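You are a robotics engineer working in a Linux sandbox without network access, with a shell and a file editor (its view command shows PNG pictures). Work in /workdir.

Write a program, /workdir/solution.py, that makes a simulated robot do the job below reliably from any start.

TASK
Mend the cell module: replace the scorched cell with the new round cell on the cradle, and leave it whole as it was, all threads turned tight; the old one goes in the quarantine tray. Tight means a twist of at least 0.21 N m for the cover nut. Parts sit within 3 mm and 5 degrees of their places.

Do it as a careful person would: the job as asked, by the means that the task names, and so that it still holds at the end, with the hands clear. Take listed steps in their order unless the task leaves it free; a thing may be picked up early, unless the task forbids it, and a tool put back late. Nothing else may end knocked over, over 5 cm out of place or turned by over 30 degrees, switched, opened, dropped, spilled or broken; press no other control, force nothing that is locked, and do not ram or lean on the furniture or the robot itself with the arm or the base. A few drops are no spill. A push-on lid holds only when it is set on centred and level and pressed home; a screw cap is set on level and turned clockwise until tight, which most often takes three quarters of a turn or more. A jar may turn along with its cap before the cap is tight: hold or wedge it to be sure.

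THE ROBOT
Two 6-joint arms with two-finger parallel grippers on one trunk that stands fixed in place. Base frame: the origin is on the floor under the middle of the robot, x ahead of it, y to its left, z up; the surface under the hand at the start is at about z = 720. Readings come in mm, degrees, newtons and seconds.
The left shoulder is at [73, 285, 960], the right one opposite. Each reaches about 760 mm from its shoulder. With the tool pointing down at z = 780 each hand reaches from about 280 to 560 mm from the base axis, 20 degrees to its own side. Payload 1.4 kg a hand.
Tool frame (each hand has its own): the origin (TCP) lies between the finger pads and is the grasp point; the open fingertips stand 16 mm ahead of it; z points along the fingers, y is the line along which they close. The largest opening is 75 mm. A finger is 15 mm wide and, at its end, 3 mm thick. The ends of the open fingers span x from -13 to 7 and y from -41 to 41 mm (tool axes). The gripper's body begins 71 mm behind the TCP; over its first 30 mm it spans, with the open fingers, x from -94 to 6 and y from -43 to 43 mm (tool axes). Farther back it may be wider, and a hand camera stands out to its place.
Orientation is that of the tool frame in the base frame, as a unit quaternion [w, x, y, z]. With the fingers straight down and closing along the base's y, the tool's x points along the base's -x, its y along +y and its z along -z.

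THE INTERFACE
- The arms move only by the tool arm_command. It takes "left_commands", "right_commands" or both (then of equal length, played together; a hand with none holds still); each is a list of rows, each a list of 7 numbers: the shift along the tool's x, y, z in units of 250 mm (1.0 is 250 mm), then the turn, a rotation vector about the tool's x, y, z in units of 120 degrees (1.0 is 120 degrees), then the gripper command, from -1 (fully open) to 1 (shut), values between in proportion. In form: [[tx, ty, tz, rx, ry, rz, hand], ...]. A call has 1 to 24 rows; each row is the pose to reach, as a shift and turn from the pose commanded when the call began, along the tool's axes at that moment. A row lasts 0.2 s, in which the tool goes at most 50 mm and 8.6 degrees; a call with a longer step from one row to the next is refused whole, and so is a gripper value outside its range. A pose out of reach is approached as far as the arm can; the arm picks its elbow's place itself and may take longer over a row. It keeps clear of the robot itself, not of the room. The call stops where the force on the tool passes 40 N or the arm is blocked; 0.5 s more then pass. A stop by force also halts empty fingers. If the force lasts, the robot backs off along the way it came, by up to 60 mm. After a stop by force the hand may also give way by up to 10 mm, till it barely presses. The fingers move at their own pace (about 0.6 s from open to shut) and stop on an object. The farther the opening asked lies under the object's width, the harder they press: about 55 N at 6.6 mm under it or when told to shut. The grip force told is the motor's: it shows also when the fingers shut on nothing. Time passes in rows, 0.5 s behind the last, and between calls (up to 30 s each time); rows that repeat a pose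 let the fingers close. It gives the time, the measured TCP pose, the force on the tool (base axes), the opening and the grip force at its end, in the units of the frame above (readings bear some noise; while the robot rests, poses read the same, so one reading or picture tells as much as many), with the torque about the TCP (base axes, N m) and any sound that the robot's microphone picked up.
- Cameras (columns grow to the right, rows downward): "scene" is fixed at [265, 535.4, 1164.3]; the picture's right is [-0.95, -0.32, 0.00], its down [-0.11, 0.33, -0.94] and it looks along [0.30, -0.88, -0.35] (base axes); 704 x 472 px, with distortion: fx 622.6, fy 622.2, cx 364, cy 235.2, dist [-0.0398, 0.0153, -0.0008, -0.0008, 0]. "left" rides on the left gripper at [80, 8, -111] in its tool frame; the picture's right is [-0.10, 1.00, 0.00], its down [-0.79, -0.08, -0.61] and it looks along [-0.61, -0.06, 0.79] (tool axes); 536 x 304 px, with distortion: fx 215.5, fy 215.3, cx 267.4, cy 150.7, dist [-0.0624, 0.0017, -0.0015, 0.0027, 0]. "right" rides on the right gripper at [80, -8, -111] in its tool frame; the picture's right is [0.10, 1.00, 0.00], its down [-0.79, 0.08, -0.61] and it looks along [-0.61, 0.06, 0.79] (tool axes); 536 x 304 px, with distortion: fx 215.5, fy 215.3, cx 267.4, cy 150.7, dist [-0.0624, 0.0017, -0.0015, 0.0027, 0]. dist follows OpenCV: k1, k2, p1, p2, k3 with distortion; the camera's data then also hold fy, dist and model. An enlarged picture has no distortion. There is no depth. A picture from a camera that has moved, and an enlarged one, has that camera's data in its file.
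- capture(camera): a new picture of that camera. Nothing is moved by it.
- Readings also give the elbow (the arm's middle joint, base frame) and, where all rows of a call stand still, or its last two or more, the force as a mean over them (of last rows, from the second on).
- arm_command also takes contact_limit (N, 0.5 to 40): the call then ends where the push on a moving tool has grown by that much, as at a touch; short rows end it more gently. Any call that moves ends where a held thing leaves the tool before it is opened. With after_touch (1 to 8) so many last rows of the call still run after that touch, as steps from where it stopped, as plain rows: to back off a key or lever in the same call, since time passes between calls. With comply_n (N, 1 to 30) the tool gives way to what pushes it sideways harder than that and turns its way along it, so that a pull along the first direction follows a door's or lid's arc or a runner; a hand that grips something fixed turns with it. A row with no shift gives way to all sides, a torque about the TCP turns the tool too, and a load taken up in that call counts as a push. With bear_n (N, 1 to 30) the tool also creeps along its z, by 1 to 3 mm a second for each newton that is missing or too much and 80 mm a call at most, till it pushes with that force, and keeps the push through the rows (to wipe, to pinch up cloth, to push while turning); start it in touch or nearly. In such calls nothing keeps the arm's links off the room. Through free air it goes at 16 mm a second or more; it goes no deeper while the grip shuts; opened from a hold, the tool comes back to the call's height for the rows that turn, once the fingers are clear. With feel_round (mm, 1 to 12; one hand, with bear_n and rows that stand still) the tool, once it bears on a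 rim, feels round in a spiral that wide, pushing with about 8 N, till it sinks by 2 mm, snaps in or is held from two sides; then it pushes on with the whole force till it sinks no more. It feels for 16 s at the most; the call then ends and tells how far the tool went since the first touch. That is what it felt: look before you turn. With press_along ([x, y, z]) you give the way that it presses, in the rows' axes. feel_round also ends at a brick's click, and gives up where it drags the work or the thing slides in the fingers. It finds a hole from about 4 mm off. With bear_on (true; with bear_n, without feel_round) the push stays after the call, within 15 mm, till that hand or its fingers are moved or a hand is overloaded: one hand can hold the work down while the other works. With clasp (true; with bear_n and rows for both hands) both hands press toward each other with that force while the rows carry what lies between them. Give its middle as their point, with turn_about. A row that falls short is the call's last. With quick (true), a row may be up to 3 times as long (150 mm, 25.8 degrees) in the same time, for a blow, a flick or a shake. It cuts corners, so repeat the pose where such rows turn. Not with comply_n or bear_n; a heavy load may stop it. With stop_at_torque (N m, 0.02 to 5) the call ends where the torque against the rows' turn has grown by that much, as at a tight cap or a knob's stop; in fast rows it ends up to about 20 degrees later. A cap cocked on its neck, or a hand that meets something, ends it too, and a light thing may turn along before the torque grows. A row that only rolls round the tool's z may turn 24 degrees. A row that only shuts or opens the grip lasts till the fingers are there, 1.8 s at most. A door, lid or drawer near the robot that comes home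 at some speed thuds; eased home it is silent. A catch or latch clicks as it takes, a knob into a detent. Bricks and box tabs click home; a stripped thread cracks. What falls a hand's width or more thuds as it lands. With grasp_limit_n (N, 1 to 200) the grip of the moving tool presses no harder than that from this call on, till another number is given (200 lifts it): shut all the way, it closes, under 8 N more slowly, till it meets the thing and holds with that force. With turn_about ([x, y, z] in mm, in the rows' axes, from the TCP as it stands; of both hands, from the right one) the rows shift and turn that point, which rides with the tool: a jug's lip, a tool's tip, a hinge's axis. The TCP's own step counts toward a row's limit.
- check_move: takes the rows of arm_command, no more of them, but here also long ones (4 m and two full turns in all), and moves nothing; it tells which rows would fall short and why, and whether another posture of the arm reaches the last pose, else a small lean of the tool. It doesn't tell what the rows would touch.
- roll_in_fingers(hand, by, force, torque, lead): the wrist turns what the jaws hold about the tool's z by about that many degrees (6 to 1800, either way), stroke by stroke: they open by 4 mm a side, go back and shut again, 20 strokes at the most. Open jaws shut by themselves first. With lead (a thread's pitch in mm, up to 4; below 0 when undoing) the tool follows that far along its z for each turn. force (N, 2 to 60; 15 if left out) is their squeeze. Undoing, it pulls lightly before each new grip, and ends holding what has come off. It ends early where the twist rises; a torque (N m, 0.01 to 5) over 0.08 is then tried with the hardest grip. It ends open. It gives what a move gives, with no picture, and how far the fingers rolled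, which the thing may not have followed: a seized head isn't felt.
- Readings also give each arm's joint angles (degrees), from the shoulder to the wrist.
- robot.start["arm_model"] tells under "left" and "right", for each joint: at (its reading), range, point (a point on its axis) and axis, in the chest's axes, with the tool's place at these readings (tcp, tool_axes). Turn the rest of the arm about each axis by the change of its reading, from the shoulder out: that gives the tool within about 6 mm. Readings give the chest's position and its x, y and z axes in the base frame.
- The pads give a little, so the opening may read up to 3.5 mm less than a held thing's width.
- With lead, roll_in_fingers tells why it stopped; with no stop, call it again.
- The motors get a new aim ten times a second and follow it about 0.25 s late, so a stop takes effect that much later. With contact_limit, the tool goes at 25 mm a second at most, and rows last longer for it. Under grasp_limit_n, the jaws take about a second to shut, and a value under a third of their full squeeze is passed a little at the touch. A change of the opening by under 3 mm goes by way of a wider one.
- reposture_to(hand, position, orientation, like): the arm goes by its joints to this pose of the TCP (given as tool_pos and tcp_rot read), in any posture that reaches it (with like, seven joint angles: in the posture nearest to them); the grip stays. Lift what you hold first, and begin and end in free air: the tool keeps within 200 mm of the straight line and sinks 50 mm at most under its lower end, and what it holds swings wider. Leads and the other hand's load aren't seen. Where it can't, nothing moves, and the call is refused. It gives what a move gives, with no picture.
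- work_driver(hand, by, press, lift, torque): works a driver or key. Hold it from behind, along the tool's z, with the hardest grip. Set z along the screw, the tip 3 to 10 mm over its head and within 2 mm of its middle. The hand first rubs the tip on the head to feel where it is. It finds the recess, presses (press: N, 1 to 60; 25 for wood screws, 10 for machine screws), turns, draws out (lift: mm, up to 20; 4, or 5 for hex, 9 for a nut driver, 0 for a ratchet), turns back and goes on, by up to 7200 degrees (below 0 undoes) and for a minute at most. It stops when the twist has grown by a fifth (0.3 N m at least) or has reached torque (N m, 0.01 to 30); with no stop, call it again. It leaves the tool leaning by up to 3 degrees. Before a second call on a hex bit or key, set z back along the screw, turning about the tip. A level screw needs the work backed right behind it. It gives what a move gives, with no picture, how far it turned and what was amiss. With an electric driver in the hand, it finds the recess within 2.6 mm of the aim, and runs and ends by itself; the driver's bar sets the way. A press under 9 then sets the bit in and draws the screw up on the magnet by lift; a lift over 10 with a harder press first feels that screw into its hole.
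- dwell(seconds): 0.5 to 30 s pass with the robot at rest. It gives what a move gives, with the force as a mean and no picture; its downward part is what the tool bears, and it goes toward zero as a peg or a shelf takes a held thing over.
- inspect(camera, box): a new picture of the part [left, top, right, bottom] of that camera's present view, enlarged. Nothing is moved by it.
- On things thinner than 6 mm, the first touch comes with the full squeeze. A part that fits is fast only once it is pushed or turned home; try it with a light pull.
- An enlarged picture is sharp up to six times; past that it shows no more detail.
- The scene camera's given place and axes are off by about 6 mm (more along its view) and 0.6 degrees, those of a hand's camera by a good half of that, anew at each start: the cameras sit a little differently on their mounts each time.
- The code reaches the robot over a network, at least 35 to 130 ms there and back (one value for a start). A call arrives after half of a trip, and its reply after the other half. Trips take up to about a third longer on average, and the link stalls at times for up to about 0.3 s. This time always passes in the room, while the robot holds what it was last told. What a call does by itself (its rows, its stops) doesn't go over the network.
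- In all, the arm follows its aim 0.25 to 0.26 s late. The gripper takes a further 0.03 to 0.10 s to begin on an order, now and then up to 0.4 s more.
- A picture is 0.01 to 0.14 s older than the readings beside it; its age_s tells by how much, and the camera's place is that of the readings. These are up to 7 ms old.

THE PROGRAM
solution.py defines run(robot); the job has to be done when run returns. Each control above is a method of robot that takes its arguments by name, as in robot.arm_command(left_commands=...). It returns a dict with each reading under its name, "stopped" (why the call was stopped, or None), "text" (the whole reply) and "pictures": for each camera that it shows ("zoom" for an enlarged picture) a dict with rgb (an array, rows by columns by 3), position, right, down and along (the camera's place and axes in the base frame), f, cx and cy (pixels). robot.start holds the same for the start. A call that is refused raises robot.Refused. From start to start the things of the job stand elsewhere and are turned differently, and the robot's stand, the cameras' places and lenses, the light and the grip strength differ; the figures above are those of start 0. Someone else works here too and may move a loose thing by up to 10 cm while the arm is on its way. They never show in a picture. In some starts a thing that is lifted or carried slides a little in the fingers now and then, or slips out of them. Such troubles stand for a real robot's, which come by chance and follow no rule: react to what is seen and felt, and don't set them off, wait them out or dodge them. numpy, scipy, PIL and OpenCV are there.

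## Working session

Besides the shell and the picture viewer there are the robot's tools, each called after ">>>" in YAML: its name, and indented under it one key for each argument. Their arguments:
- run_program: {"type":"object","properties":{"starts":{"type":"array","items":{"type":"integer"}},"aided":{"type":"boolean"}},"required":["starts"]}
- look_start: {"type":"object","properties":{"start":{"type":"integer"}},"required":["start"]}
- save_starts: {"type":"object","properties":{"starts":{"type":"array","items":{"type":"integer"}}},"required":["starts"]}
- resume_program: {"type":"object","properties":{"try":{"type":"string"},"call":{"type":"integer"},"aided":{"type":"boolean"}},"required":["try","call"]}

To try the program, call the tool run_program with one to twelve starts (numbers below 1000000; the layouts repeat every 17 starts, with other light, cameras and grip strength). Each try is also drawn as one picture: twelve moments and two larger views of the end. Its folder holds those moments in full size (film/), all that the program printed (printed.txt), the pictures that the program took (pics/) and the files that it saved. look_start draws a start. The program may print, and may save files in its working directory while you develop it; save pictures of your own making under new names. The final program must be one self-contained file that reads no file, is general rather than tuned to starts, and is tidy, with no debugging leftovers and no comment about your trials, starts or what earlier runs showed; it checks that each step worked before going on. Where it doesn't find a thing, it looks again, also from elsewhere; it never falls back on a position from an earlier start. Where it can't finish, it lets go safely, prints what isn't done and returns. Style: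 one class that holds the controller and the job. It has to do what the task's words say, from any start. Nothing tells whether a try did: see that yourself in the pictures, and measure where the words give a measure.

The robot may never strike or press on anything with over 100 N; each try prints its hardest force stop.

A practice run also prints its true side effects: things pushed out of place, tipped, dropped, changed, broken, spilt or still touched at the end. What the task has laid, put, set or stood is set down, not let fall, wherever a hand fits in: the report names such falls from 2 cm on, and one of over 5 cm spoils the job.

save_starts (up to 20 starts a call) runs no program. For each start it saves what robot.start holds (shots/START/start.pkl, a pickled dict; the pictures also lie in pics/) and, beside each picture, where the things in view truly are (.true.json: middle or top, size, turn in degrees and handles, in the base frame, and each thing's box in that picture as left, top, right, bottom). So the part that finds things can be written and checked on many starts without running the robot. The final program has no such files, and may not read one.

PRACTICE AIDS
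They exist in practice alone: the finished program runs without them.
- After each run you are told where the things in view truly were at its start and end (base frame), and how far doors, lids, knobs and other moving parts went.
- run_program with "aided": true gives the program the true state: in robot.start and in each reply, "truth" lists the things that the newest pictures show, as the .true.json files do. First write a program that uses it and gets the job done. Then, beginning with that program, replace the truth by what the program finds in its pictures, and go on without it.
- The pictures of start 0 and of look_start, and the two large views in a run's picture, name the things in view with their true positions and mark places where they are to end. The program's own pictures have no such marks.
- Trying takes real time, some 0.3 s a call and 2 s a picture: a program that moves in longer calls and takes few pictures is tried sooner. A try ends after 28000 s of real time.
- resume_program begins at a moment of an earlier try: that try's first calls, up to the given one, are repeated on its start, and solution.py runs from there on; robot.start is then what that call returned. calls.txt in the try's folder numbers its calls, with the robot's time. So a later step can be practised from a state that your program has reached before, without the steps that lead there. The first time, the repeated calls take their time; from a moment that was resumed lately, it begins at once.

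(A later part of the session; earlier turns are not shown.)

```bash
cd /workdir; cat src/70_handle.py src/75_nuts.py
```

```text
    # ------------------------------------------------------------ picking and placing

    def move(self, arm, pose, pace=8.0):
        if not self.slide(arm, pose, pace):
            raise Trouble(f"the {arm.name} hand was stopped: {self.last['stopped']}")

    def close(self, arm, name, grasp):
        self.grip(arm, grasp.width - 12)
        if not -5 < arm.gap - grasp.width < 2.5:
            raise Trouble(f"the fingers missed the {name}")

    def hold(self, arm, name, grasp, pose):
        """Note that the hand has a part, which has this pose."""
        arm.held = SimpleNamespace(name=name, grasp=inv(self.tool(arm)) @ pose, width=grasp.width, opening=grasp.opening)
        self.note(name, pose, "hand")

    def check_hold(self, arm):
        """Make sure that the hand still has its part, and measure how that sits in the fingers."""
        held, kind, tool = arm.held, kind_of(arm.held.name), self.tool(arm)
        if arm.gap < held.width - 6:
            raise Trouble(f"the {held.name} slipped out of the fingers")
        view = self.snap(arm, carry(tool @ held.grasp, corners(kind.look)), 10)
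        axes = np.abs(held.grasp[:3, :3].T)
        spread = np.r_[axes @ (4, 0.7, 4), np.minimum(axes @ (1, 6, 1), (9, 9, 9 if held.name == "lid" else 0.01))]
        middle = carry(held.grasp, kind.middle)
        centred = shift(y=-middle[1]) @ held.grasp

        def best(guesses):
            return max((fit_edges(view, kind.look, guess, spread, 4, (), kind.middle) for guess in guesses),
                       key=lambda fit: fit.count * fit.support)

        fit = best([tool @ centred])
        if fit.support < 0.9:
            fit = best(tool @ shift(x, 0, z) @ centred for x in (-5, 0, 5) for z in (-5, 0, 5, 10))
        if held.name == "lid":
            fit = best(fit.pose @ shift(x) for x in (0, -SLOT_PITCH, SLOT_PITCH))
        if fit.support > 0.6:
            held.grasp = inv(tool) @ fit.pose
        return fit.support > 0.6

    def take(self, arm, name, grasp):
        """Grip a part and lift it clear; False if it was not where it was expected."""
        planned = self.where(name)
        tool, lift = self.best_tool(arm, name, planned, grasp)[1], self.lift_at(name, planned)
        self.grip(arm, grasp.opening)
        self.go(arm, solve(arm, tool @ shift(z=-35)))
        seen = self.locate(arm, name)
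        if seen is None:
            return False
        tool, spare = seen @ inv(planned) @ tool, grasp.opening - grasp.width
        for back in (24, 0):
            self.move(arm, tool @ shift(z=-back), 5)
            self.settle(arm, tool @ shift(z=-back), across=min(1.5, spare / 6), depth=1.2 + back / 6, tilt=1.5)
        before = self.tool(arm)
        self.close(arm, name, grasp)
        self.hold(arm, name, grasp, self.tool(arm) @ inv(before) @ seen)
        tool = seen @ inv(arm.held.grasp)
        for rise in np.linspace(0, lift, 4)[1:]:
            self.move(arm, shift(z=rise) @ tool, 5)
        self.check_hold(arm)
        return True

    def tool_for(self, arm, pose):
        """The cost and the best pose of the tool that sets the held part down at a pose; it may sit a little deep."""
        held, hand = arm.held, hand_balls(arm.held.opening)
        lowest = (carry(pose @ inv(held.grasp), hand[:, :3])[:, 2] - hand[:, 3]).min()
        slack = shift(z=4 + np.clip(TABLE + 1 - lowest, 0, 8))
        cost, tool = self.best_tool(arm, held.name, slack @ pose, Grasp(inv(held.grasp), held.width, held.opening))
        return cost, inv(slack) @ tool

    def hover(self, arm, pose, aside=(0, 0, 0)):
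        """Carry the held part over a pose; returns that pose, turned about the part's axis as suits the arm best."""
        held = arm.held
        tool = self.tool_for(arm, pose)[1]
        self.go(arm, solve(arm, shift(*(aside + Z * self.lift_at(held.name, pose))) @ tool))
        pose = tool @ held.grasp
        self.check_hold(arm)
        return pose

    def lower(self, arm, pose, beyond=15.0):
        """Lower the held part to a pose and past it till it bears; returns how far above the pose it came to rest."""
        tool = pose @ inv(arm.held.grasp)
        for depth in np.arange(0, beyond + 1, 4.0):
            self.move(arm, shift(z=-depth) @ tool, 3)
            over = self.tool(arm)[2, 3] - tool[2, 3]
            if over + depth > 5.5:
                break
        return over

    def release(self, arm):
        """Take the strain off the arm, open the fingers and draw back."""
        held, arm.held = arm.held, None
        self.note(held.name, self.tool(arm) @ held.grasp)
        roomy = self.room(arm, arm.joints, [held.name], held.opening + 10) > min(3, self.room(arm, arm.joints, [held.name], held.opening) - 1)
        self.send(arm, [arm.joints] * 2)
        self.grip(arm, held.opening + 10 * roomy)
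        tool = self.tool(arm)
        for back in (14, 38):
            self.move(arm, tool @ shift(z=-back), 4)

    def set_down(self, arm, pose):
        """Set the held part on the table or in the tray, and see that it stays."""
        name = arm.held.name
        self.move(arm, shift(z=6) @ pose @ inv(arm.held.grasp), 5)
        self.settle(arm, shift(z=5) @ pose @ inv(arm.held.grasp), across=3, depth=3, tilt=1.0, tries=4)
        self.lower(arm, pose)
        self.release(arm)
        self.things[name].pose = resting(name, self.things[name].pose, carry(pose, kind_of(name).middle)[2])
        if self.examine(arm, name) is None:
            self.search(name)

    def put_aside(self, arm):
        """Set the held part on the handiest free spot."""
        held = arm.held
        rests = sorted(self.rests(held.name, self.tool(arm)[:3, 3]), key=lambda rest: rest[1])
        best = (np.inf, None)
        for pose, cost in rests:
            if cost + 2 < best[0] and norm((pose[:3, 3] - arm.root)[:2]) < 600:
                best = min(best, (cost + self.tool_for(arm, pose)[0], pose), key=lambda choice: choice[0])
        if best[1] is None:
            raise Trouble(f"there is no free spot for the {held.name}")
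        self.set_down(arm, self.hover(arm, best[1]))

    def fetch(self, name, goals, grasps, **limits):
        """Take a part with an arm and a grasp that can bring it to a goal; goals gives their poses and costs anew."""
        for _ in range(8):
            if self.things[name].place == "lost":
                self.search(name)
            leg = self.plan(name, goals(), grasps, **limits)
            if self.take(leg.arm, name, leg.grasp):
                if leg.final:
                    return leg.arm, leg.end
                self.set_down(leg.arm, self.hover(leg.arm, leg.end))
        raise Trouble(f"the {name} could not be picked up")

    # ------------------------------------------------------------ the nuts

    def strokes(self, name):
        """The arm, the lean and the range of headings that give the longest strokes on a nut."""
        foot, choices = carry(self.things["module"].pose, (NUTS[name], 0, LID_TOP)), []
        rise = self.things[name].pose[2, 3] - LID_TOP if name in self.fitted() else THREAD
        for arm in self.arms:
            yaws = heading(foot - arm.root) + np.arange(-110, 111, 5.0)
            for lean in (8, 13, 18, 24, 30, 36):
                tools = np.array([frame(turn(Z * yaw), foot + 2 * Z) for yaw in yaws]) @ nut_grasp(lean).pose
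                good = self.ease(arm, name, tools, nut_grasp(lean).opening, 20) > 4
                run = max(np.split(yaws, np.flatnonzero(~good)), key=len)[1:]
                if len(run) > 8:
                    choices.append((np.ptp(run) - 1.2 * lean, SimpleNamespace(
                        name=name, arm=arm, grasp=nut_grasp(lean), low=run[0], high=run[-1], foot=foot, rise=rise, yaw=run.mean())))
        if not choices:
            raise Trouble(f"no arm can turn the {name}")
        return max(choices, key=lambda choice: choice[0])[1]

    @staticmethod
    def nut_tool(work, above=0.0, yaw=None):
        """The tool's pose at a nut on its stud."""
        return frame(turn(Z * (work.yaw if yaw is None else yaw)), work.foot + Z * (work.rise + above)) @ work.grasp.pose

    def sweep(self, work, yaw, opening=None, above=0.0, step=19.0):
        """Swing the hand about the stud to a heading: with the fingers opened, or else turning the nut."""
        count, climb = int(abs(yaw - work.yaw) / step) + 1, 0.0 if opening else PITCH * (yaw - work.yaw) / 360
        shares = np.r_[0.3, np.arange(1, count), count - 0.3, count] / count
        tools = np.array([self.nut_tool(work, above + share * climb, work.yaw + share * (yaw - work.yaw)) for share in shares])
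        if not self.follow(work.arm, solve(work.arm, tools), opening, quick=step > 8):
            raise Trouble(f"the hand was stopped at the {work.name}")
        work.yaw, work.rise = yaw, work.rise + climb
        if work.name in self.fitted():
            self.things[work.name].pose[2, 3] = LID_TOP + work.rise

    def find_stud(self, work):
        work.foot = carry(self.module_seen(work.arm), (NUTS[work.name], 0, LID_TOP))

    def come_to_nut(self, work):
        """Bring the open fingers round a nut on its stud."""
        self.grip(work.arm, work.grasp.opening + 4)
        self.go(work.arm, solve(work.arm, self.nut_tool(work, 35)))
        self.find_stud(work)
        self.move(work.arm, self.nut_tool(work))

    def regrip(self, work, yaw):
        """Open, swing back to a heading and close on the nut again."""
        self.sweep(work, yaw, work.grasp.opening)
        self.settle(work.arm, self.nut_tool(work), across=1.8, depth=2.5, tilt=2.5)
        self.close(work.arm, work.name, work.grasp)

    def leave_nut(self, work):
        self.grip(work.arm, work.grasp.opening + 4)
        self.move(work.arm, self.nut_tool(work, 35))

    def comes_off(self, work):
        """Pull lightly at the gripped nut; True if it follows."""
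        arm, start = work.arm, self.tool(work.arm)
        for pull, fast, free in ((16, 5.0, 10.0), (26, 16.0, 16.0)):
            self.slide(arm, shift(z=pull) @ start)
            rise = self.tool(arm)[2, 3] - start[2, 3]
            if not fast < rise < free:
                break
        if rise < free:
            self.slide(arm, start, 5)
        return rise >= free

    def remove_nut(self, name):
        if name in self.fitted():
            work = self.strokes(name)
            self.come_to_nut(work)
            while True:
                if work.rise > 2 * THREAD:
                    raise Trouble(f"the {name} does not come off")
                self.regrip(work, work.low)
                grasp = inv(self.tool(work.arm)) @ self.nut_tool(work) @ inv(work.grasp.pose)
                self.sweep(work, work.high)
                if work.rise > THREAD - 0.5 and self.comes_off(work):
                    break
            self.hold(work.arm, name, work.grasp, self.tool(work.arm) @ grasp)
            self.move(work.arm, self.nut_tool(work, 20))
            self.check_hold(work.arm)
            self.put_aside(work.arm)
        if self.things[name].place == "lost":
            self.search(name)

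    def start_nut(self, work):
        """Fetch a nut, set it on its stud and turn it till its thread has caught."""
        arm, grasp = work.arm, work.grasp
        self.fetch(work.name, lambda: [(frame(None, work.foot + Z * THREAD), 0.0)], [grasp] + nut_grasps(), last=(arm, grasp))
        for _ in range(4):
            work.yaw, work.rise = work.high, THREAD
            self.go(arm, solve(arm, self.nut_tool(work, 25)))
            self.check_hold(arm)
            tool = inv(arm.held.grasp)
            work.grasp = grasp._replace(pose=spin(-Z * heading(-tool[:3, 0])) @ tool)
            for above in (10, 5):
                self.find_stud(work)
                self.move(arm, self.nut_tool(work, above), 4)
            self.settle(arm, self.nut_tool(work, 5), arm.held.grasp[:3, 3], across=0.5, depth=2.0, tilt=0.8)
            for above in (0, -7):
                self.move(arm, self.nut_tool(work, above), 2)
            self.sweep(work, work.low, above=-8, step=7)
            if not self.comes_off(work):
                arm.held, work.grasp = None, grasp
                return self.note(work.name, shift(NUTS[work.name], 0, LID_TOP + work.rise), "module", nut_on_stud(NUTS[work.name]))
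        raise Trouble(f"the {work.name} does not catch on its stud")

    def fit_nut(self, name):
        """Run a nut down till it is about to bear: tightened alone, it would lever the lid up."""
        work, clear = self.strokes(name), 0.5 if set(NUTS) - {name} < set(self.fitted()) else 0.15
        if name in self.fitted():
            self.come_to_nut(work)
        else:
            self.start_nut(work)
        while work.rise > clear + 0.03:
            self.regrip(work, work.high)
            self.sweep(work, max(work.low, work.high - 360 * (work.rise - clear) / PITCH))
        self.leave_nut(work)

    def tighten(self, name, torque):
        """Turn a nut in small steps till it resists with this torque over the wrist's own friction."""
        work = self.strokes(name)
        self.come_to_nut(work)
        while work.rise > -2.5:
            self.regrip(work, work.high)
            felt = [0.0]
            while work.yaw > work.low + 2:
                step = 2.5 if len(felt) < 4 else np.clip(100 * (torque - felt[-1]), 3, 20)
                self.sweep(work, max(work.low, work.yaw - step), above=-5, step=4)
                felt.append(work.arm.moment[2] - WRIST_FRICTION)
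                if min(felt[-2:]) > torque or felt[-1] > torque + 0.12:
                    return self.leave_nut(work)
            self.leave_nut(work)
            self.come_to_nut(work)
        raise Trouble(f"the {name} does not get tight")
```

```bash
cd /workdir; cat src/80_job.py src/99_run.py src/54_kinds.py; cat src/50_vision.py
```

```text
    # ------------------------------------------------------------ the job

    def remove_lid(self):
        if self.things["lid"].place == "module":
            arm, pose = self.fetch("lid", lambda: self.rests("lid", self.where("lid")[:3, 3]), lid_grasps())
            self.set_down(arm, self.hover(arm, pose))
        if self.things["lid"].place == "lost":
            self.search("lid")

    def find_scorched(self):
        """See which cell is scorched and which way up each one stands."""
        module = self.things["module"]
        seats = np.array([shift(x, 0, POCKET_FLOOR + 35) for x in POCKETS])
        for arm in sorted(self.arms, key=lambda arm: norm(arm.root - module.pose[:3, 3])):
            close = self.viewpoints(arm, carry(module.pose, corners(module.shape)), 2500, 110, 260)
            across = carry(inv(module.pose), (forward(arm, close) @ arm.mount)[:, :3, 3])
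            for joints in close[np.argsort(-np.abs(unit(across - 45 * Z)[:, 1]))[:3]]:
                self.go(arm, joints)
                seen = self.locate(arm, "module")
                if seen is None:
                    continue
                brown, green, red = (paint_share(module.view, seen @ seats, heights, paint) for heights, paint in
                                     (((-8, 0, 8), "brown"), ((-8, 0, 8), "green"), ((21, 26, 31), "red")))
                scorched, red_up = (brown - green).argmax(), red > 0.5
                if brown[scorched] > 0.4 and np.delete(green, scorched).min() > 0.5 and np.abs(red - 0.5).min() > 0.2:
                    cells = [cell_in_pocket(x, up) for x, up in zip(POCKETS, red_up)]
                    self.seat, self.seated = standing(seats[scorched, :3, 3], red_up[scorched]), cells.pop(scorched)
                    module.shape = join(BASE, *cells)
                    self.note("old cell", self.seat, "module", self.seated)
                    return
        raise Trouble("no cell looks scorched")

    def tray_rests(self):
        tray = self.things["tray"].pose
        return ([(tray @ standing((x, y, TRAY_FLOOR + 35), red_up), np.hypot(x, 2 * y) / 15)
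                 for x in (-28, 0, 28) for y in (-13, 0, 13) for red_up in (True, False)]
                + [(tray @ lying((0, y, TRAY_FLOOR + 16), yaw), 5.0) for y in (-10, 0, 10) for yaw in (0, 180)])

    def in_tray(self, name):
        place = carry(inv(self.things["tray"].pose), self.where(name)[:3, 3])
        return self.things[name].place == "table" and abs(place[0]) < 55 and abs(place[1]) < 42

    def quarantine(self):
        if not self.in_tray("old cell"):
            arm, pose = self.fetch("old cell", self.tray_rests, cell_grasps())
            pose = inv(self.things["tray"].pose) @ self.hover(arm, pose)
            tray = self.locate(arm, "tray")
            if tray is None:
                raise Trouble("the tray has been moved")
            self.set_down(arm, self.things["tray"].pose @ pose)
        if not self.in_tray("old cell"):
            raise Trouble("the old cell is not in the tray")

    def mate(self, arm, pose, mouth, point):
        """Lower the held part to a pose on the module; it enters so far above that pose, with this point of it first.

        Where it sticks, it is eased, stirred round and pushed a little harder.
        """
        grasp, over, jams, stuck = arm.held.grasp, mouth + 3, 0, False
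        self.move(arm, shift(z=over) @ pose @ inv(grasp), 5)
        self.settle(arm, shift(z=over) @ pose @ inv(grasp), carry(grasp, point), across=0.6, depth=1.5, tilt=0.5)
        while over > (5.5 if jams > 2 else 4.0):
            if jams > 7:
                raise Trouble(f"the {arm.held.name} does not go home")
            shares = np.linspace(0, 1, 16 if stuck else 4)[1:]
            radii, phases = stuck * (1 + 0.6 * jams) * np.sin(np.pi * shares) ** 0.5, 11 * shares + 2.4 * jams
            heights = over + 4 * stuck - shares * (9 + stuck * (4 + 1.5 * jams))
            poses = [shift(radius * np.cos(phase), radius * np.sin(phase), height) @ pose
                     @ spin(Z * 0.45 * radius * np.sin(0.7 * phase)) for radius, phase, height in zip(radii, phases, heights)]
            if not self.follow(arm, solve(arm, np.array(poses) @ inv(grasp))):
                raise Trouble(f"the {arm.held.name} was stopped on its way in")
            before, over = over, carry(self.tool(arm) @ grasp, point)[2] - carry(pose, point)[2]
            stuck = before - over < 3.5
            jams += stuck
        self.lower(arm, pose)

    def leave_fitted(self, arm, pose, shape=None):
        """Let go of a part at this pose on the module, and see that it sits there."""
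        name = arm.held.name
        self.release(arm)
        self.note(name, pose, "module", shape)
        self.module_seen(arm)
        self.confirm(arm, name, self.things["module"].pose)
        if name not in self.fitted():
            raise Trouble(f"the {name} is not at its place")

    def fit_cell(self):
        if self.things["new cell"].place != "module":
            arm, pose = self.fetch("new cell", lambda: [(self.things["module"].pose @ self.seat, 0.0)], cell_grasps(), steepest=20)
            pose = inv(self.things["module"].pose) @ self.hover(arm, pose)
            self.mate(arm, self.module_seen(arm) @ pose, POCKET_RIM - POCKET_FLOOR, -35 * self.seat[:3, 2])
            self.leave_fitted(arm, self.seat, self.seated)

    def fit_lid(self):
        """Look at the module with the lid held aside, then bring the lid over the studs and lower it."""
        if self.things["lid"].place != "module":
            arm, pose = self.fetch("lid", lambda: [(self.things["module"].pose, 0.0)], lid_grasps())
            self.hover(arm, pose, 110 * pose[:3, 1] * np.sign(pose[:3, 1] @ (arm.root - pose[:3, 3])))
            seen, module = self.module_seen(arm), self.things["module"]
            pose = fit_edges(module.view, self.look_of("module"), resting("module", seen, carry(seen, 80 * Z)[2]),
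                             (5, 5, 6, 0.01, 0.01, 3), 3, self.screens("module"), 80 * Z).pose
            self.move(arm, shift(z=52) @ pose @ inv(arm.held.grasp))
            self.mate(arm, pose, STUD_TOP - LID_BOTTOM, Z * LID_BOTTOM)
            self.leave_fitted(arm, np.eye(4))

    def face(self, name):
        """Bring a hand's camera to where it sees the whole of a thing; returns its arm."""
        thing = self.things[name]
        for arm in sorted(self.arms, key=lambda arm: norm(arm.root - thing.pose[:3, 3])):
            close = self.viewpoints(arm, carry(thing.pose, corners(self.look_of(name))), 2500, 110, 260)
            if len(close):
                self.go(arm, close[np.abs(close - arm.joints).sum(1).argmin()])
                return arm
        raise Trouble(f"no camera can be brought to the {name}")

    def look_over_module(self):
        """See where the module stands, and which of the parts that should be on it are there."""
        arm = self.face("module")
        if self.locate(arm, "module") is None:
            arm = self.face("module")
            self.module_seen(arm)
        for name in self.fitted():
            if name not in PAINT or "lid" not in self.fitted():
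                self.confirm(arm, name, self.things["module"].pose)

    def check_job(self):
        self.look_over_module()
        missing = {"new cell", "lid", *NUTS} - set(self.fitted())
        if missing:
            raise Trouble(f"the module lacks its {' and '.join(missing)}")
        for name in ("tray", "old cell"):
            self.locate(self.face(name), name)
        self.quarantine()

    def free_hand(self, arm):
        """Set down what the hand holds, or let go of what is fixed or gone, and draw back."""
        held, start = arm.held, self.tool(arm)
        if held and arm.gap > held.width - 6:
            lift = self.lift_at(held.name, start @ held.grasp)
            self.slide(arm, shift(z=lift) @ start)
            if self.tool(arm)[2, 3] - start[2, 3] > lift - 11:
                return self.put_aside(arm)
            self.slide(arm, start)
        if held:
            arm.held, self.things[held.name].place = None, "lost"
            self.things[held.name].pose = resting(held.name, start @ held.grasp, TABLE + 16)
        self.grip(arm, max(arm.opening, arm.gap + 18))
        if self.room(arm, arm.joints, alone=True) < 20:
            self.slide(arm, start @ shift(z=-38))

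    def recover(self):
        for arm in self.arms:
            self.anchor(arm)
            self.free_hand(arm)
        if "new cell" in self.things:
            self.look_over_module()

    def persist(self, what, step, tries=5):
        """Do a step, putting things in order and trying again after a mishap; True if it got done."""
        for attempt in range(tries):
            try:
                if attempt:
                    self.recover()
                step()
                return True
            except (Trouble, self.robot.Refused) as trouble:
                print(f"Trouble with {what}: {trouble}")
        return False

    def withdraw(self):
        for arm in self.arms:
            self.free_hand(arm)
        for arm in sorted(self.arms, key=lambda arm: arm.read_pose[2, 3]):
            self.park(arm)

    def steps(self):
        return [("looking over the table", self.survey),
                *((f"taking the {name} off", lambda name=name: self.remove_nut(name)) for name in NUTS),
                ("taking the lid off", self.remove_lid),
                ("finding the scorched cell", self.find_scorched),
                ("putting the scorched cell in the tray", self.quarantine),
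                ("fitting the new cell", self.fit_cell),
                ("putting the lid back", self.fit_lid),
                *((f"putting the {name} back", lambda name=name: self.fit_nut(name)) for name in NUTS),
                *((f"tightening the {name}", lambda name=name, share=share: self.tighten(name, share * TIGHT))
                  for name, share in (("right nut", 0.8), ("left nut", 1.6), ("right nut", 1.6))),
                ("checking the job", self.check_job)]

    def work(self):
        steps = self.steps()
        while steps and self.persist(*steps[0]):
            steps.pop(0)
        self.persist("drawing the hands back", self.withdraw, 2)
        print("Not done: " + ", ".join(what for what, _ in steps) if steps else "The module is mended.")


def run(robot):
    CellModuleRepair(robot).work()


# ---------------------------------------------------------------- what is handled, and how

# look is the shape whose edges are fitted; spread is the doubt of a guess.
Kind = namedtuple("Kind", "look body middle spread weight balls", defaults=[0.0, ()])
# pose is the tool's in the part's axes; the fingers come with this opening and close on this width.
Grasp = namedtuple("Grasp", "pose width opening cost", defaults=[0.0])
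KINDS = {"module": Kind(None, None, (0, 0, 80), (5, 5, 6, 2, 2, 3)),
         "tray": Kind(TRAY_OUTLINE, TRAY, (0, 0, 20), (12, 12, 6, 1, 1, 10)),
         "lid": Kind(LID, LID, (0, 0, 90), (5, 5, 6, 2, 2, 3), 3.6,
                     [(x, y, 88, 16) for x in np.linspace(-96, 96, 9) for y in (-13, 13)]),
         "nut": Kind(NUT, NUT, (0, 0, 11), (5, 5, 3, 0.7, 0.7, 0.01), 0.1, [(0, 0, 11, 14), (0, 0, 7, 7)]),
         "cell": Kind(CELL, CELL, (0, 0, 0), (6, 6, 6, 2, 2, 0.01), 1.2, [(0, 0, z, 17) for z in (-20, 0, 20)])}
NUTS = dict(zip(("left nut", "right nut"), STUDS))
PAINT = {"old cell": "brown", "new cell": "green"}
SPINS = np.array([spin(Z * angle) for angle in range(0, 360, 10)])


def kind_of(name):
    return KINDS[name.split()[-1]]


def spins_of(name):
    """The turns about its own axis that leave a part as it was."""
    return SPINS[:1] if name == "lid" else SPINS


def pinch(height, slant, depth=8.0):
    """The tool's pose in a part's axes: it grips the z axis at this height, its own z turned away from it by slant."""
    return shift(z=height) @ spin(Y * slant) @ shift(2.5, 0, -depth)


def from_above(tips, lean):
    """A pinch from above that leans the camera down and has the fingertips at this height."""
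    return pinch(tips + 8.3 * np.cos(np.radians(lean)) + 8.1 * abs(np.sin(np.radians(lean))), 180 - lean)


def nut_grasp(lean):
    return Grasp(from_above(6.5, lean), 27.3, 42.0)


def nut_grasps():
    return [nut_grasp(lean) for lean in (5, 20, 35, 50)]


def cell_grasps():
    """Grasps over either end, slanted ones on the side, and the one from end to end."""
    grasps = [Grasp(spin(X * quarter) @ pinch(0, 0), 70.0, OPENING, 10.0) for quarter in (90, -90)]
    for end, way in ((0, -1), (180, 1)):
        for slant in (-30, -20, -10, 0, 10, 20, 30):
            grasps.append(Grasp(pinch(way * 23 * np.cos(np.radians(slant)), end + slant), 32.0, 46.0, abs(slant) / 5))
        for slant in (-62, -55, -48, -40, 40, 48, 55, 62, 75, 90, 105):
            grasps += [Grasp(pinch(way * share * np.cos(np.radians(slant)), end + slant, 10), 32.0, 44.0, 6.0) for share in (5, 18)]
    return grasps


def lid_grasps():
    """Grasps that take cover and comb together."""
    return [Grasp(spin(Z * half) @ from_above(LID_BOTTOM + 2.5, lean), 54.0, OPENING, abs(lean) / 4)
            for half in (0, 180) for lean in range(-15, 31, 5)]


def resting(name, pose, height):
    """The pose of a part at rest that is nearest to a measured one, its middle at this height."""
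    middle = np.array(kind_of(name).middle, float)
    place = np.r_[carry(pose, middle)[:2], height]
    if name in PAINT:
        return standing(place, pose[2, 2] > 0) if abs(pose[2, 2]) > 0.7 else lying(place, heading(pose[:3, 2]))
    return frame(turn(Z * (0 if name in NUTS else heading(pose[:3, 0]))), place - middle)


def lookouts(arm):
    """High poses from which the hand's camera sees the table; the arm waits in the last one."""
    return [solve(arm, pointing_down((x, y * arm.side, z), yaw * arm.side, lean)) for x, y, z, yaw, lean in
            ((380, 110, 1020, 0, 24), (330, 200, 990, -15, 0), (340, 420, 1000, 12, 6), (310, 380, 1020, -12, 24))]


def spread_out(points, count, first=0):
    """Indices of so many points that lie far from each other."""
    chosen = [first]
    while len(chosen) < min(count, len(points)):
        chosen.append(int(np.linalg.norm(points[:, None] - points[chosen], axis=2).min(1).argmax()))
    return chosen


# ---------------------------------------------------------------- pictures

def make_view(picture):
    """A picture with its lens; pose is the camera's place as the readings give it."""
    rgb = np.ascontiguousarray(picture["rgb"]).astype(np.float32)
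    axes = np.array([picture["right"], picture["down"], picture["along"]], float).T
    return SimpleNamespace(rgb=cv2.GaussianBlur(rgb, (0, 0), 0.8), size=np.array(rgb.shape[1::-1]), hulls=[],
                           pose=frame(Rotation.from_matrix(axes).as_matrix(), picture["position"]),
                           focal=np.array([picture["f"], picture.get("fy", picture["f"])], float),
                           centre=np.array([picture["cx"], picture["cy"]], float),
                           dist=np.array(picture.get("dist", np.zeros(5)), float))


def project(view, points):
    """Pixels of points given in the camera's axes; those outside its cone land far off the picture."""
    depth = np.maximum(points[..., 2], 1e-3)
    x, y = points[..., 0] / depth, points[..., 1] / depth
    k1, k2, p1, p2, k3 = view.dist
    square = x * x + y * y
    radial = 1 + square * (k1 + square * (k2 + square * k3))
    flat = np.stack([x * radial + 2 * p1 * x * y + p2 * (square + 2 * x * x),
                     y * radial + p1 * (square + 2 * y * y) + 2 * p2 * x * y], -1)
    return np.where(((depth > 1) & (square < 3.5))[..., None], flat * view.focal + view.centre, -1e4)


def in_sight(view, points, border=2.0):
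    """Which points, given in the camera's axes, lie in the picture and not behind the camera's own hand."""
    pixels = project(view, points)
    result = ((pixels > border) & (pixels < view.size - 1 - border)).all(-1)
    flat = points[..., :2] / np.maximum(points[..., 2:], 1e-3)
    for hull in view.hulls:
        rim = cv2.convexHull((hull[:, :2] / hull[:, 2:]).astype(np.float32))[:, 0]
        inward = (np.roll(rim, -1, 0) - rim)[:, ::-1] * (-1, 1)
        result &= (flat @ inward.T < (rim * inward).sum(1)).any(-1)
    return result


def colours(view, pixels):
    grid = np.asarray(pixels, np.float32)
    found = cv2.remap(view.rgb, grid.reshape(len(grid), -1, 2), None, cv2.INTER_LINEAR, borderMode=cv2.BORDER_REPLICATE)
    return found.reshape(grid.shape[:-1] + (3,))


def unscreened(points, eye, screens, margin=0.5):
    """Which points no screen, a (shape, pose) pair, hides from the eye."""
    result = np.ones(points.shape[:-1], bool)
    for shape, pose in screens:
        result &= ~hidden(shape, carry(inv(pose), eye), carry(inv(pose), points), margin)
    return result


def match_edges(view, shape, pose, screens, millimetres):
    """For each edge sample in sight, the best fitting edge of the picture within so many millimetres across it."""
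    rows = edges(shape, inv(pose)[:3, 3])
    points = carry(pose, rows[:, :3])
    keep = in_sight(view, points, 4) & unscreened(points, np.zeros(3), screens)
    if keep.sum() < 8:
        return None
    rows, points = rows[keep], points[keep]
    pixels = project(view, points)
    along = unit(project(view, points + 0.2 * rows[:, 3:6] @ pose[:3, :3].T) - pixels)
    across = along[:, ::-1] * (1, -1)
    inner = project(view, points + 0.2 * rows[:, 6:9] @ pose[:3, :3].T) - pixels
    across *= np.where((inner * across).sum(1) < 0, -1, 1)[:, None]
    scale = view.focal[0] / points[:, 2]
    width = max(2.0, millimetres * np.median(scale))
    step = max(0.5, width / 20)
    offsets = np.arange(-np.ceil(width / step) - 3, np.ceil(width / step) + 4) * step
    line = pixels[:, None] + offsets[None, :, None] * across[:, None]
    profile = np.sqrt(sum(colours(view, line + side * along[:, None]) for side in (-1.5, 0, 1.5)) / 3 + 4)
    slope = profile[:, 4:] + profile[:, 3:-1] - profile[:, 1:-3] - profile[:, :-4]
    offsets, colour = offsets[3:-3], rows[:, 9:]
    answer = np.where(colour.any(1)[:, None], np.einsum("nkc,nc->nk", slope, colour), np.linalg.norm(slope, axis=2) / 1.7)
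    middle = answer[:, 1:-1]
    peaks = np.where((middle >= answer[:, :-2]) & (middle > answer[:, 2:]), middle, 0)
    best = np.argmax(np.sqrt(np.maximum(peaks, 0)) * np.exp(-0.5 * (offsets / width) ** 2), 1)
    each = np.arange(len(rows))
    before, peak, after = (answer[each, best + k] for k in range(3))
    exact = offsets[best] + step * np.clip(0.5 * (before - after) / (before - 2 * peak + after - 1e-9), -1, 1)
    return SimpleNamespace(points=rows[:, :3], found=pixels + exact[:, None] * across, across=across, scale=scale,
                           strength=np.clip((peaks[each, best] - 0.2) / 0.6, 0, 1))


def fit_edges(view, shape, guess, spread, reach, screens=(), pivot=(0, 0, 0)):
    """Refine the pose of a shape on the edges of a picture; poses are given as view.pose is.

    spread is the doubt of the guess: three shifts and three turns in the shape's axes, about the pivot.
    reach is how far an edge is looked for at first. support is the share of the edges in sight that were found.
    """
    to_camera = inv(view.pose)
    screens = [(screen, to_camera @ pose) for screen, pose in screens]
    start = pose = to_camera @ guess @ shift(*pivot)
    spread, back = np.asarray(spread, float), inv(shift(*pivot))
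    for millimetres in np.geomspace(reach, 0.6, 3 + int(2 * np.log2(reach))):
        match = match_edges(view, shape, pose @ back, screens, millimetres)
        if match is None:
            return SimpleNamespace(pose=guess, support=0.0, count=0)

        def misses(trial):
            return ((project(view, carry(trial @ back, match.points)) - match.found) * match.across).sum(1) / match.scale

        for tight in (1.0, 0.6, 0.4):
            miss = misses(pose)
            slopes = np.stack([(misses(pose @ twist(0.01 * step)) - miss) / 0.01 for step in np.eye(6)], 1)
            width = np.maximum(tight * millimetres, np.hypot(0.25, 0.6 / match.scale))
            weight = match.strength / (1 + (miss / width) ** 2) ** 2 / width ** 2 * (np.abs(slopes).max(1) < 50)
            normal = (slopes.T * weight) @ slopes + np.diag(spread ** -2)
            pull = (slopes.T * weight) @ miss + untwist(inv(start) @ pose) / spread ** 2
            pose = pose @ twist(-np.linalg.solve(normal, pull))
    hits = (np.abs(misses(pose)) < 0.35 + 1 / match.scale) & (match.strength > 0.2)
    return SimpleNamespace(pose=view.pose @ pose @ back, support=float(hits.mean()), count=int(hits.sum()),
                           doubt=np.sqrt(np.diag(inv(normal))), points=match.points, hits=hits)


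def plan_view(view, height, centre, half, pitch=1.0):
    """The picture redrawn on a level plane; also where it shows that plane, and the place of each pixel."""
    steps = np.arange(-half, half + pitch / 2, pitch)
    grid = np.stack(np.broadcast_arrays(centre[0] + steps[None], centre[1] + steps[:, None], height), -1)
    points = carry(inv(view.pose), grid)
    return colours(view, project(view, points)), in_sight(view, points), grid


def blobs(mask, grid, smallest, largest):
    """Middle, long direction, length and width of the patches of a plan view with so many pixels."""
    _, labels, stats, _ = cv2.connectedComponentsWithStats(mask.astype(np.uint8))
    found = []
    for label in np.flatnonzero((stats[1:, 4] > smallest) & (stats[1:, 4] < largest)) + 1:
        points = grid[labels == label]
        values, vectors = np.linalg.eigh(np.cov(points.T))
        length, width = np.sqrt(12 * np.maximum(values[[2, 1]], 0))
        found.append(SimpleNamespace(middle=points.mean(0), way=vectors[:, 2], length=length, width=width, points=points))
    return found


def lid_guesses(view, height, centre, half):
    """Poses of the lid that agree with a row of dark slots at about this height."""
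    rgb, shown, grid = plan_view(view, height, centre, half)
    grey = rgb.mean(2)
    ground = cv2.morphologyEx(grey, cv2.MORPH_CLOSE, np.ones((7, 7), np.uint8))
    bars = [bar for bar in blobs((grey < 0.84 * ground) & shown, grid, 50, 260) if 27 < bar.length < 46 and bar.width < 6.5]
    row = []
    for bar in bars:
        side = np.cross(bar.way, Z)
        near = [other for other in bars if abs(other.way @ bar.way) > 0.98 and norm(other.middle - bar.middle) < 140
                and abs((other.middle - bar.middle) @ bar.way) < 3 + 0.2 * norm(other.middle - bar.middle)]
        if len(near) > len(row):
            row, level = sorted(near, key=lambda other: other.middle @ side), np.c_[side, bar.way, Z]
    if len(row) < 4:
        return []
    gaps = np.diff([bar.middle @ level[:, 0] for bar in row])
    run = max(np.split(np.arange(len(row)), np.flatnonzero(np.abs(gaps / np.median(gaps) - 1) > 0.25) + 1), key=len)
    if not (4 <= len(run) <= 13 and 7.5 < np.median(gaps) < 13):
        return []
    row, numbers = [row[index] for index in run], np.arange(len(run))
    ends = np.array([bar.middle + sign * level[:, 1] * bar.length / 2 for bar in row for sign in (1, -1)])
    eye, start = view.pose[:3, 3], frame(level, ends.mean(0))
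    model = np.array([(10 * number, 18 * sign, LID_TOP) for number in numbers for sign in (1, -1)])
    middle = model.mean(0)

    def misses(six):
        return np.r_[400 * (unit(carry(start @ twist(six), model - middle) - eye) - unit(ends - eye)).ravel(), six[3:] / 2]

    pose = start @ twist(least_squares(misses, np.zeros(6)).x) @ shift(*-middle)
    return [pose @ shift(60 - 10 * first) for first in range(int(13 - numbers[-1]))]
```

```bash
cd /workdir; for s in 0 2 8 14; do echo "--- $s"; grep -n "=====\|PRINT" runs/036_start$s/log.txt | awk -F: '{print $2 $3}' | cut -c1-90 | tr '\n' '|'; echo; done; echo; awk '/===== 7/,/===== 8/' runs/036_start14/log.txt | grep "follow\|settle\|lower\|MOVED\|PRINT" | cut -c1-130
```

```text
--- 0
0 0s  ===== 0 looking over the table|62 142s  ===== 1 taking the left nut off|135 307s  ===== 2 taking the right nut off|198 451s  ===== 3 taking the lid off|223 487s  ===== 4 finding the scorched cell|226 494s  ===== 5 putting the scorched cell in the tray|248 530s  ===== 6 fitting the new cell|319 646s  PRINT Trouble with fitting the new cell the new cell does not go home|370 716s  ===== 7 putting the lid back|409 774s  ===== 8 putting the left nut back|482 926s  ===== 9 putting the right nut back|545 1066s  ===== 10 tightening the right nut|588 1142s  ===== 11 tightening the left nut|604 1170s  ===== 12 tightening the right nut|618 1192s  ===== 13 checking the job|630 1209s  PRINT done to 14 call 630 t 1209.4|
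--- 2
0 0s  ===== 0 looking over the table|48 88s  ===== 1 taking the left nut off|125 264s  ===== 2 taking the right nut off|196 425s  ===== 3 taking the lid off|219 464s  ===== 4 finding the scorched cell|221 469s  ===== 5 putting the scorched cell in the tray|247 512s  ===== 6 fitting the new cell|338 654s  ===== 7 putting the lid back|377 713s  ===== 8 putting the left nut back|454 872s  ===== 9 putting the right nut back|534 1033s  ===== 10 tightening the right nut|581 1115s  ===== 11 tightening the left nut|599 1146s  ===== 12 tightening the right nut|612 1168s  ===== 13 checking the job|624 1189s  PRINT done to 14 call 624 t 1188.7|
--- 8
0 0s  ===== 0 looking over the table|59 147s  ===== 1 taking the left nut off|114 303s  ===== 2 taking the right nut off|220 520s  ===== 3 taking the lid off|245 562s  ===== 4 finding the scorched cell|247 567s  ===== 5 putting the scorched cell in the tray|273 608s  ===== 6 fitting the new cell|356 738s  ===== 7 putting the lid back|394 794s  ===== 8 putting the left nut back|454 938s  ===== 9 putting the right nut back|487 988s  PRINT Trouble with putting the right nut back no free way for the right arm|490 991s  PRINT Trouble with putting the right nut back the right arm cannot reach there|493 993s  PRINT Trouble with putting the right nut back the right arm cannot reach there|493 993s  PRINT FAILED stage 9 from call 454 at 493|
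--- 14
0 0s  ===== 0 looking over the table|62 141s  ===== 1 taking the left nut off|121 299s  ===== 2 taking the right nut off|186 452s  ===== 3 taking the lid off|207 486s  ===== 4 finding the scorched cell|209 492s  ===== 5 putting the scorched cell in the tray|234 535s  ===== 6 fitting the new cell|293 630s  ===== 7 putting the lid back|326 699s  PRINT Trouble with putting the lid back the lid does not go home|377 790s  PRINT Trouble with putting the lid back the lid does not go home|440 881s  ===== 8 putting the left nut back|580 1107s  ===== 9 putting the right nut back|652 1264s  ===== 10 tightening the right nut|680 1316s  ===== 11 tightening the left nut|725 1402s  ===== 12 tightening the right nut|747 1436s  ===== 13 checking the job|761 1458s  PRINT done to 14 call 761 t 1458.3|

298 642s   settle R = None err[ 0.7 -0.1  0.5] [-0.  -0.1 -0.1] (0)
302 648s   settle R = None err[ 1.6  0.4 -0.7] [ 0.3 -0.7 -0.3] (3)
317 670s   settle R = None err[-0.3  0.5  0.3] [ 0.1 -0.  -0.1] (5)
318 671s   follow R = True <454.0 -24.6 760.6 h-95.1 z(-0.01 -0.01)> F[-3. -2.  1.] (1)
319 672s   follow R = True <455.1 -26.0 760.4 h-95.2 z(-0.01 -0.01)> F[4. 3. 4.] (1)
320 676s   follow R = True <455.2 -25.8 760.2 h-95.3 z(-0.01 -0.01)> F[3. 1. 2.] (1)
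321 680s   follow R = True <458.6 -25.1 760.4 h-95.3 z(-0.02 -0.01)> F[4. 3. 2.] (1)
322 684s   follow R = True <459.3 -24.6 760.1 h-95.6 z(-0.03 -0.01)> F[-10.  -5.   0.] (1)
323 688s   follow R = True <458.3 -24.3 761.6 h-95.5 z(-0.03 -0.01)> F[10.  5.  2.] (1)
324 692s   follow R = True <462.1 -26.1 760.4 h-95.6 z(-0.04 -0.01)> F[-7. -4. -0.] (1)
325 695s   follow R = True <460.5 -25.3 759.4 h-95.4 z(-0.04 -0.01)> F[-1. -2.  5.] (1)
326 699s   follow R = True <461.6 -24.7 761.1 h-96.2 z(-0.03 -0.01)> F[8. 6. 3.] (1)
326 699s  PRINT Trouble with putting the lid back: the lid does not go home
336 714s     settle R = None err[0.9 0.6 2.4] [-0.2 -0.3 -0. ] (3)
339 718s     lower R = -1.6 err[ 3.6  1.5 -1.6] F[1.  0.2 2.9] (3)
351 736s   settle R = None err[ 0.8 -0.8 -1.1] [-0.1  0.2  0. ] (0)
354 740s   settle R = None err[-0.4 -1.6 -0.6] [-0.1  0.6 -0.2] (2)
368 760s   settle R = None err[0.1 0.4 0.8] [-0.2 -0.4  0.1] (4)
369 761s   follow R = True <454.8 -25.0 760.7 h-95.0 z(-0.01 -0.01)> F[2. 2. 2.] (1)
370 763s   follow R = True <454.5 -24.7 760.5 h-94.8 z(-0.01 -0.01)> F[-1. -1.  3.] (1)
371 767s   follow R = True <454.6 -25.2 760.4 h-95.2 z(-0.01 -0.01)> F[7. 4. 4.] (1)
372 770s   follow R = True <458.0 -25.9 760.2 h-95.4 z(-0.02 -0.01)> F[-5. -2.  0.] (1)
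373 774s   follow R = True <458.0 -25.5 760.1 h-95.6 z(-0.02 -0.01)> F[-11.  -6.   1.] (1)
374 778s   follow R = True <452.6 -28.8 759.5 h-95.5 z(-0.01 0.00)> F[8. 4. 1.] (1)
375 782s   follow R = True <460.9 -26.8 759.8 h-95.4 z(-0.03 -0.01)> F[-10.  -4.   2.] (1)
376 786s   follow R = True <462.1 -23.9 760.0 h-95.3 z(-0.04 -0.01)> F[-4. -3.  4.] (1)
377 790s   follow R = True <460.1 -25.6 760.7 h-95.9 z(-0.03 -0.02)> F[8. 7. 2.] (1)
377 790s  PRINT Trouble with putting the lid back: the lid does not go home
385 802s     settle R = None err[ 0.2 -0.5  0.3] [-0.3 -0.2 -0. ] (1)
388 805s     lower R = -2.2 err[ 3.5  1.9 -2.2] F[13.6  2.2  2.5] (3)
402 826s   settle R = None err[ 0.3 -1.2 -0.3] [-0.   0.2 -0.1] (2)
406 831s   settle R = None err[ 0.4 -0.4 -0.8] [-0.1  0.4 -0.2] (3)
423 854s   settle R = None err[ 0.3 -0.1 -0.1] [-0.1 -0.1 -0. ] (7)
424 856s   follow R = True <451.5 -28.0 760.0 h-95.1 z(0.00 0.00)> F[-3. -2.  0.] (1)
425 857s   follow R = True <452.4 -29.0 757.2 h-95.2 z(-0.00 -0.00)> F[3. 2. 4.] (1)
426 861s   follow R = True <453.8 -27.6 753.5 h-95.2 z(-0.01 0.00)> F[5. 2. 2.] (1)
427 862s   follow R = True <453.5 -27.3 752.2 h-95.2 z(-0.00 -0.01)> F[-2. -1.  3.] (1)
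428 866s   follow R = True <453.3 -28.4 740.1 h-95.0 z(-0.00 0.00)> F[-3. -1. -2.] (1)
429 868s   follow R = True <453.1 -27.4 734.2 h-95.0 z(-0.01 -0.00)> F[ 1.  0. -0.] (1)
430 869s   follow R = True <453.0 -27.9 728.2 h-94.9 z(-0.01 -0.00)> F[ 1. -1. -1.] (1)
431 871s   follow R = True <452.5 -28.9 721.9 h-95.0 z(-0.00 0.00)> F[ 1. -0.  0.] (1)
434 875s   lower R = 0.7 err[0.1 1.1 0.7] F[ 2.  -0.1  3.7] (3)
```

```bash
cd /workdir; ls runs/036_start14 | head -150 | tr '\n' ' '; cat tmp/t.py; cat tmp/e.py | head -60
```

```text
calls.txt film film.png log.txt pics printed.txt s0.pkl s1.pkl s10.pkl s11.pkl s12.pkl s13.pkl s14.pkl s2.pkl s3.pkl s4.pkl s5.pkl s6.pkl s7.pkl s8.pkl s9.pkl sends.pkl solution.py v010_module.jpg v013_module.jpg v016_module.jpg v019_module.jpg v022_module.jpg v025_module.jpg v028_module.jpg v031_module.jpg v034_module.jpg v037_module.jpg v039_module.jpg v041_module.jpg v043_module.jpg v045_module.jpg v047_module.jpg v050_module.jpg v052_module.jpg v054_module.jpg v057_module.jpg v059_module.jpg v062_module.jpg v066_module.jpg v109_held.jpg v112_held.jpg v121_left_nut.jpg v125_module.jpg v173_held.jpg v176_held.jpg v186_right_nut.jpg v189_module.jpg v196_held.jpg v198_held.jpg v207_lid.jpg v209_module.jpg v213_module.jpg v222_held.jpg v224_held.jpg v225_tray.jpg v234_old_cell.jpg v237_new_cell.jpg v245_held.jpg v249_held.jpg v258_new_cell.jpg v261_new_cell.jpg v270_held.jpg v273_held.jpg v274_module.jpg v292_module.jpg v293_place.jpg v297_lid.jpg v307_held.jpg v309_held.jpg v310_module.jpg v332_held.jpg v344_lid.jpg v346_module.jpg v347_place.jpg v350_lid.jpg v359_held.jpg v361_held.jpg v362_module.jpg v383_held.jpg v393_lid.jpg v395_module.jpg v396_place.jpg v399_lid.jpg v411_held.jpg v413_held.jpg v414_module.jpg v439_module.jpg v440_place.jpg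 v444_left_nut.jpg v451_held.jpg v454_held.jpg v455_module.jpg v457_module.jpg v584_right_nut.jpg v595_held.jpg v598_held.jpg v599_module.jpg v601_module.jpg v655_module.jpg v684_module.jpg v707_module.jpg v729_module.jpg v749_module.jpg v750_place.jpg v751_place.jpg v752_place.jpg v756_tray.jpg v758_old_cell.jpg views.pkl import sys; sys.path.insert(0,'/workdir')
from solution import *
import json,glob
def load(f):
    d=json.load(open(f[:-4]+'.json')); d['rgb']=cv2.imread(f)[:,:,::-1]; return d
if __name__=='__main__':
  fs=sorted(glob.glob('/workdir/runs/011_start2/pics/*zoom*.png'))
  ims=[]
  for f in fs[7:9]:
    d=load(f); print({k:v for k,v in d.items() if k!='rgb'})
    v=make_view(d); rgb,shown,grid=plan_view(v,824,(521,-350),190)
    print(len(lid_guesses(v,824,(521,-350),190)))
    ims.append(rgb*shown[...,None])
  cv2.imwrite('/workdir/tmp/m.png',np.hstack(ims)[:,:,::-1])
def views(path,*tags):
    out=[]
    f=open(path,'rb'); all_=[]
    while f.peek(1): all_+=pickle.load(f)
    for tag,d,k in all_:
        if not tags or any(t in tag for t in tags):
            v=SimpleNamespace(**d); v.rgb=v.rgb.astype('f4'); v.tag=tag; v.k=k; out.append(v)
    return out
def sends(run):
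    f=open(f'/workdir/runs/{run}/sends.pkl','rb'); out=[]
    while f.peek(1): out.append(SimpleNamespace(**pickle.load(f)))
    return out
def feel(j,arm,width,force):
    down=(j.tool(arm)[:3,:3].T@-Z).tolist()
    r=j.call('arm_command',**{arm.name+'_commands':[[0,0,0,0,0,0,1-2*arm.opening/OPENING]]*2},bear_n=force,feel_round=width,press_along=down)
    L('TEXT',' | '.join(l for l in r['text'].split('\n') if not l.startswith(('left_','right_','chest','time_s','truth')))[:400])
    return r
def nut_exp(robot):
    j=load_state(robot,'/workdir/runs/036_start8/s9.pkl'); ST.calls=j.calls; ST.j=j
    work=j.strokes('right nut'); arm,grasp=work.arm,work.grasp
    j.fetch(work.name, lambda: [(frame(None, work.foot + Z * THREAD), 0.0)], [grasp] + nut_grasps(), last=(arm, grasp))
    work.yaw=work.high; j.go(arm,solve(arm,j.nut_tool(work,25)))
    for off in [(0,0),(2.5,0),(0,2.5),(-2.5,0),(0,-2.5),(0,0)]:
        j.check_hold(arm); tool=inv(arm.held.grasp); work.grasp=grasp._replace(pose=spin(-Z*heading(-tool[:3,0]))@tool)
        for above in (10,5):
            j.find_stud(work); L('foot',work.foot)
            keep(j.snap(arm,np.array([work.foot+Z*10]),35),'%d stud'%ST.calls,foot=work.foot,nut=j.tool(arm)@arm.held.grasp,module=j.things['module'].pose)
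            j.move(arm,shift(*off)@j.nut_tool(work,above),4)
        j.settle(arm,shift(*off)@j.nut_tool(work,5),arm.held.grasp[:3,3],across=0.5,depth=2,tilt=0.8)
        def rep(t):
            keep(j.snap(arm,np.array([work.foot+Z*10]),35),'%d %s'%(ST.calls,t),foot=work.foot,nut=j.tool(arm)@arm.held.grasp,module=j.things['module'].pose)
            P=j.tool(arm)@arm.held.grasp; L(t,off,'rel',(P[:3,3]-work.foot).round(1),'tilt',P[:2,2].round(3),'F',arm.force,true_of('right nut',work.foot),true_of('module',work.foot))
        rep('before'); feel(j,arm,5,6); rep('felt'); j.anchor(arm); rep('anchored')
        j.move(arm,shift(z=12)@j.tool(arm)); j.move(arm,j.nut_tool(work,22))
def lid_exp(robot):
    j=load_state(robot,'/workdir/runs/036_start14/s7.pkl'); ST.calls=j.calls; ST.j=j
    arm,pose=j.fetch("lid", lambda: [(j.things["module"].pose, 0.0)], lid_grasps())
    j.hover(arm, pose, 110 * pose[:3, 1] * np.sign(pose[:3, 1] @ (arm.root - pose[:3, 3])))
    seen,module=j.module_seen(arm),j.things['module']
    pose=fit_edges(module.view,j.look_of("module"),resting("module",seen,carry(seen,80*Z)[2]),(5,5,6,0.01,0.01,3),3,j.screens("module"),80*Z).pose
    for off in [(0,0,0),(2.5,0,0),(0,2.5,0),(-2.5,0,0),(0,-2.5,0),(0,0,1),(0,0,-1)]:
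        tgt=pose@shift(*off[:2])@spin(Z*off[2])
        j.move(arm,shift(z=56)@tgt@inv(arm.held.grasp)); j.check_hold(arm); g=arm.held.grasp
        def rep(t):
            keep(j.snap(arm,carry(pose,corners(WHOLE)),5),'%d %s'%(ST.calls,t),lid=j.tool(arm)@g,module=pose)
            P=inv(pose)@j.tool(arm)@g@shift(z=72); L(t,off,'rel',(P[:3,3]-72*Z).round(1),'rot',angles(P[:3,:3]).round(1),'F',arm.force,true_of('lid',pose[:3,3]),true_of('module',pose[:3,3]))
        rep('high')
        j.move(arm,shift(z=43)@tgt@inv(g),5); j.settle(arm,shift(z=43)@tgt@inv(g),carry(g,72*Z),across=.6,depth=1.5,tilt=.5)
        rep('before'); feel(j,arm,5,8); rep('felt'); j.anchor(arm); rep('anchored')
        j.move(arm,shift(z=50-(j.tool(arm)@g)[2,3]+pose[2,3])@j.tool(arm),5)
def run(robot):
    (nut_exp if robot.start['time_s']>800 else lid_exp)(robot)
```

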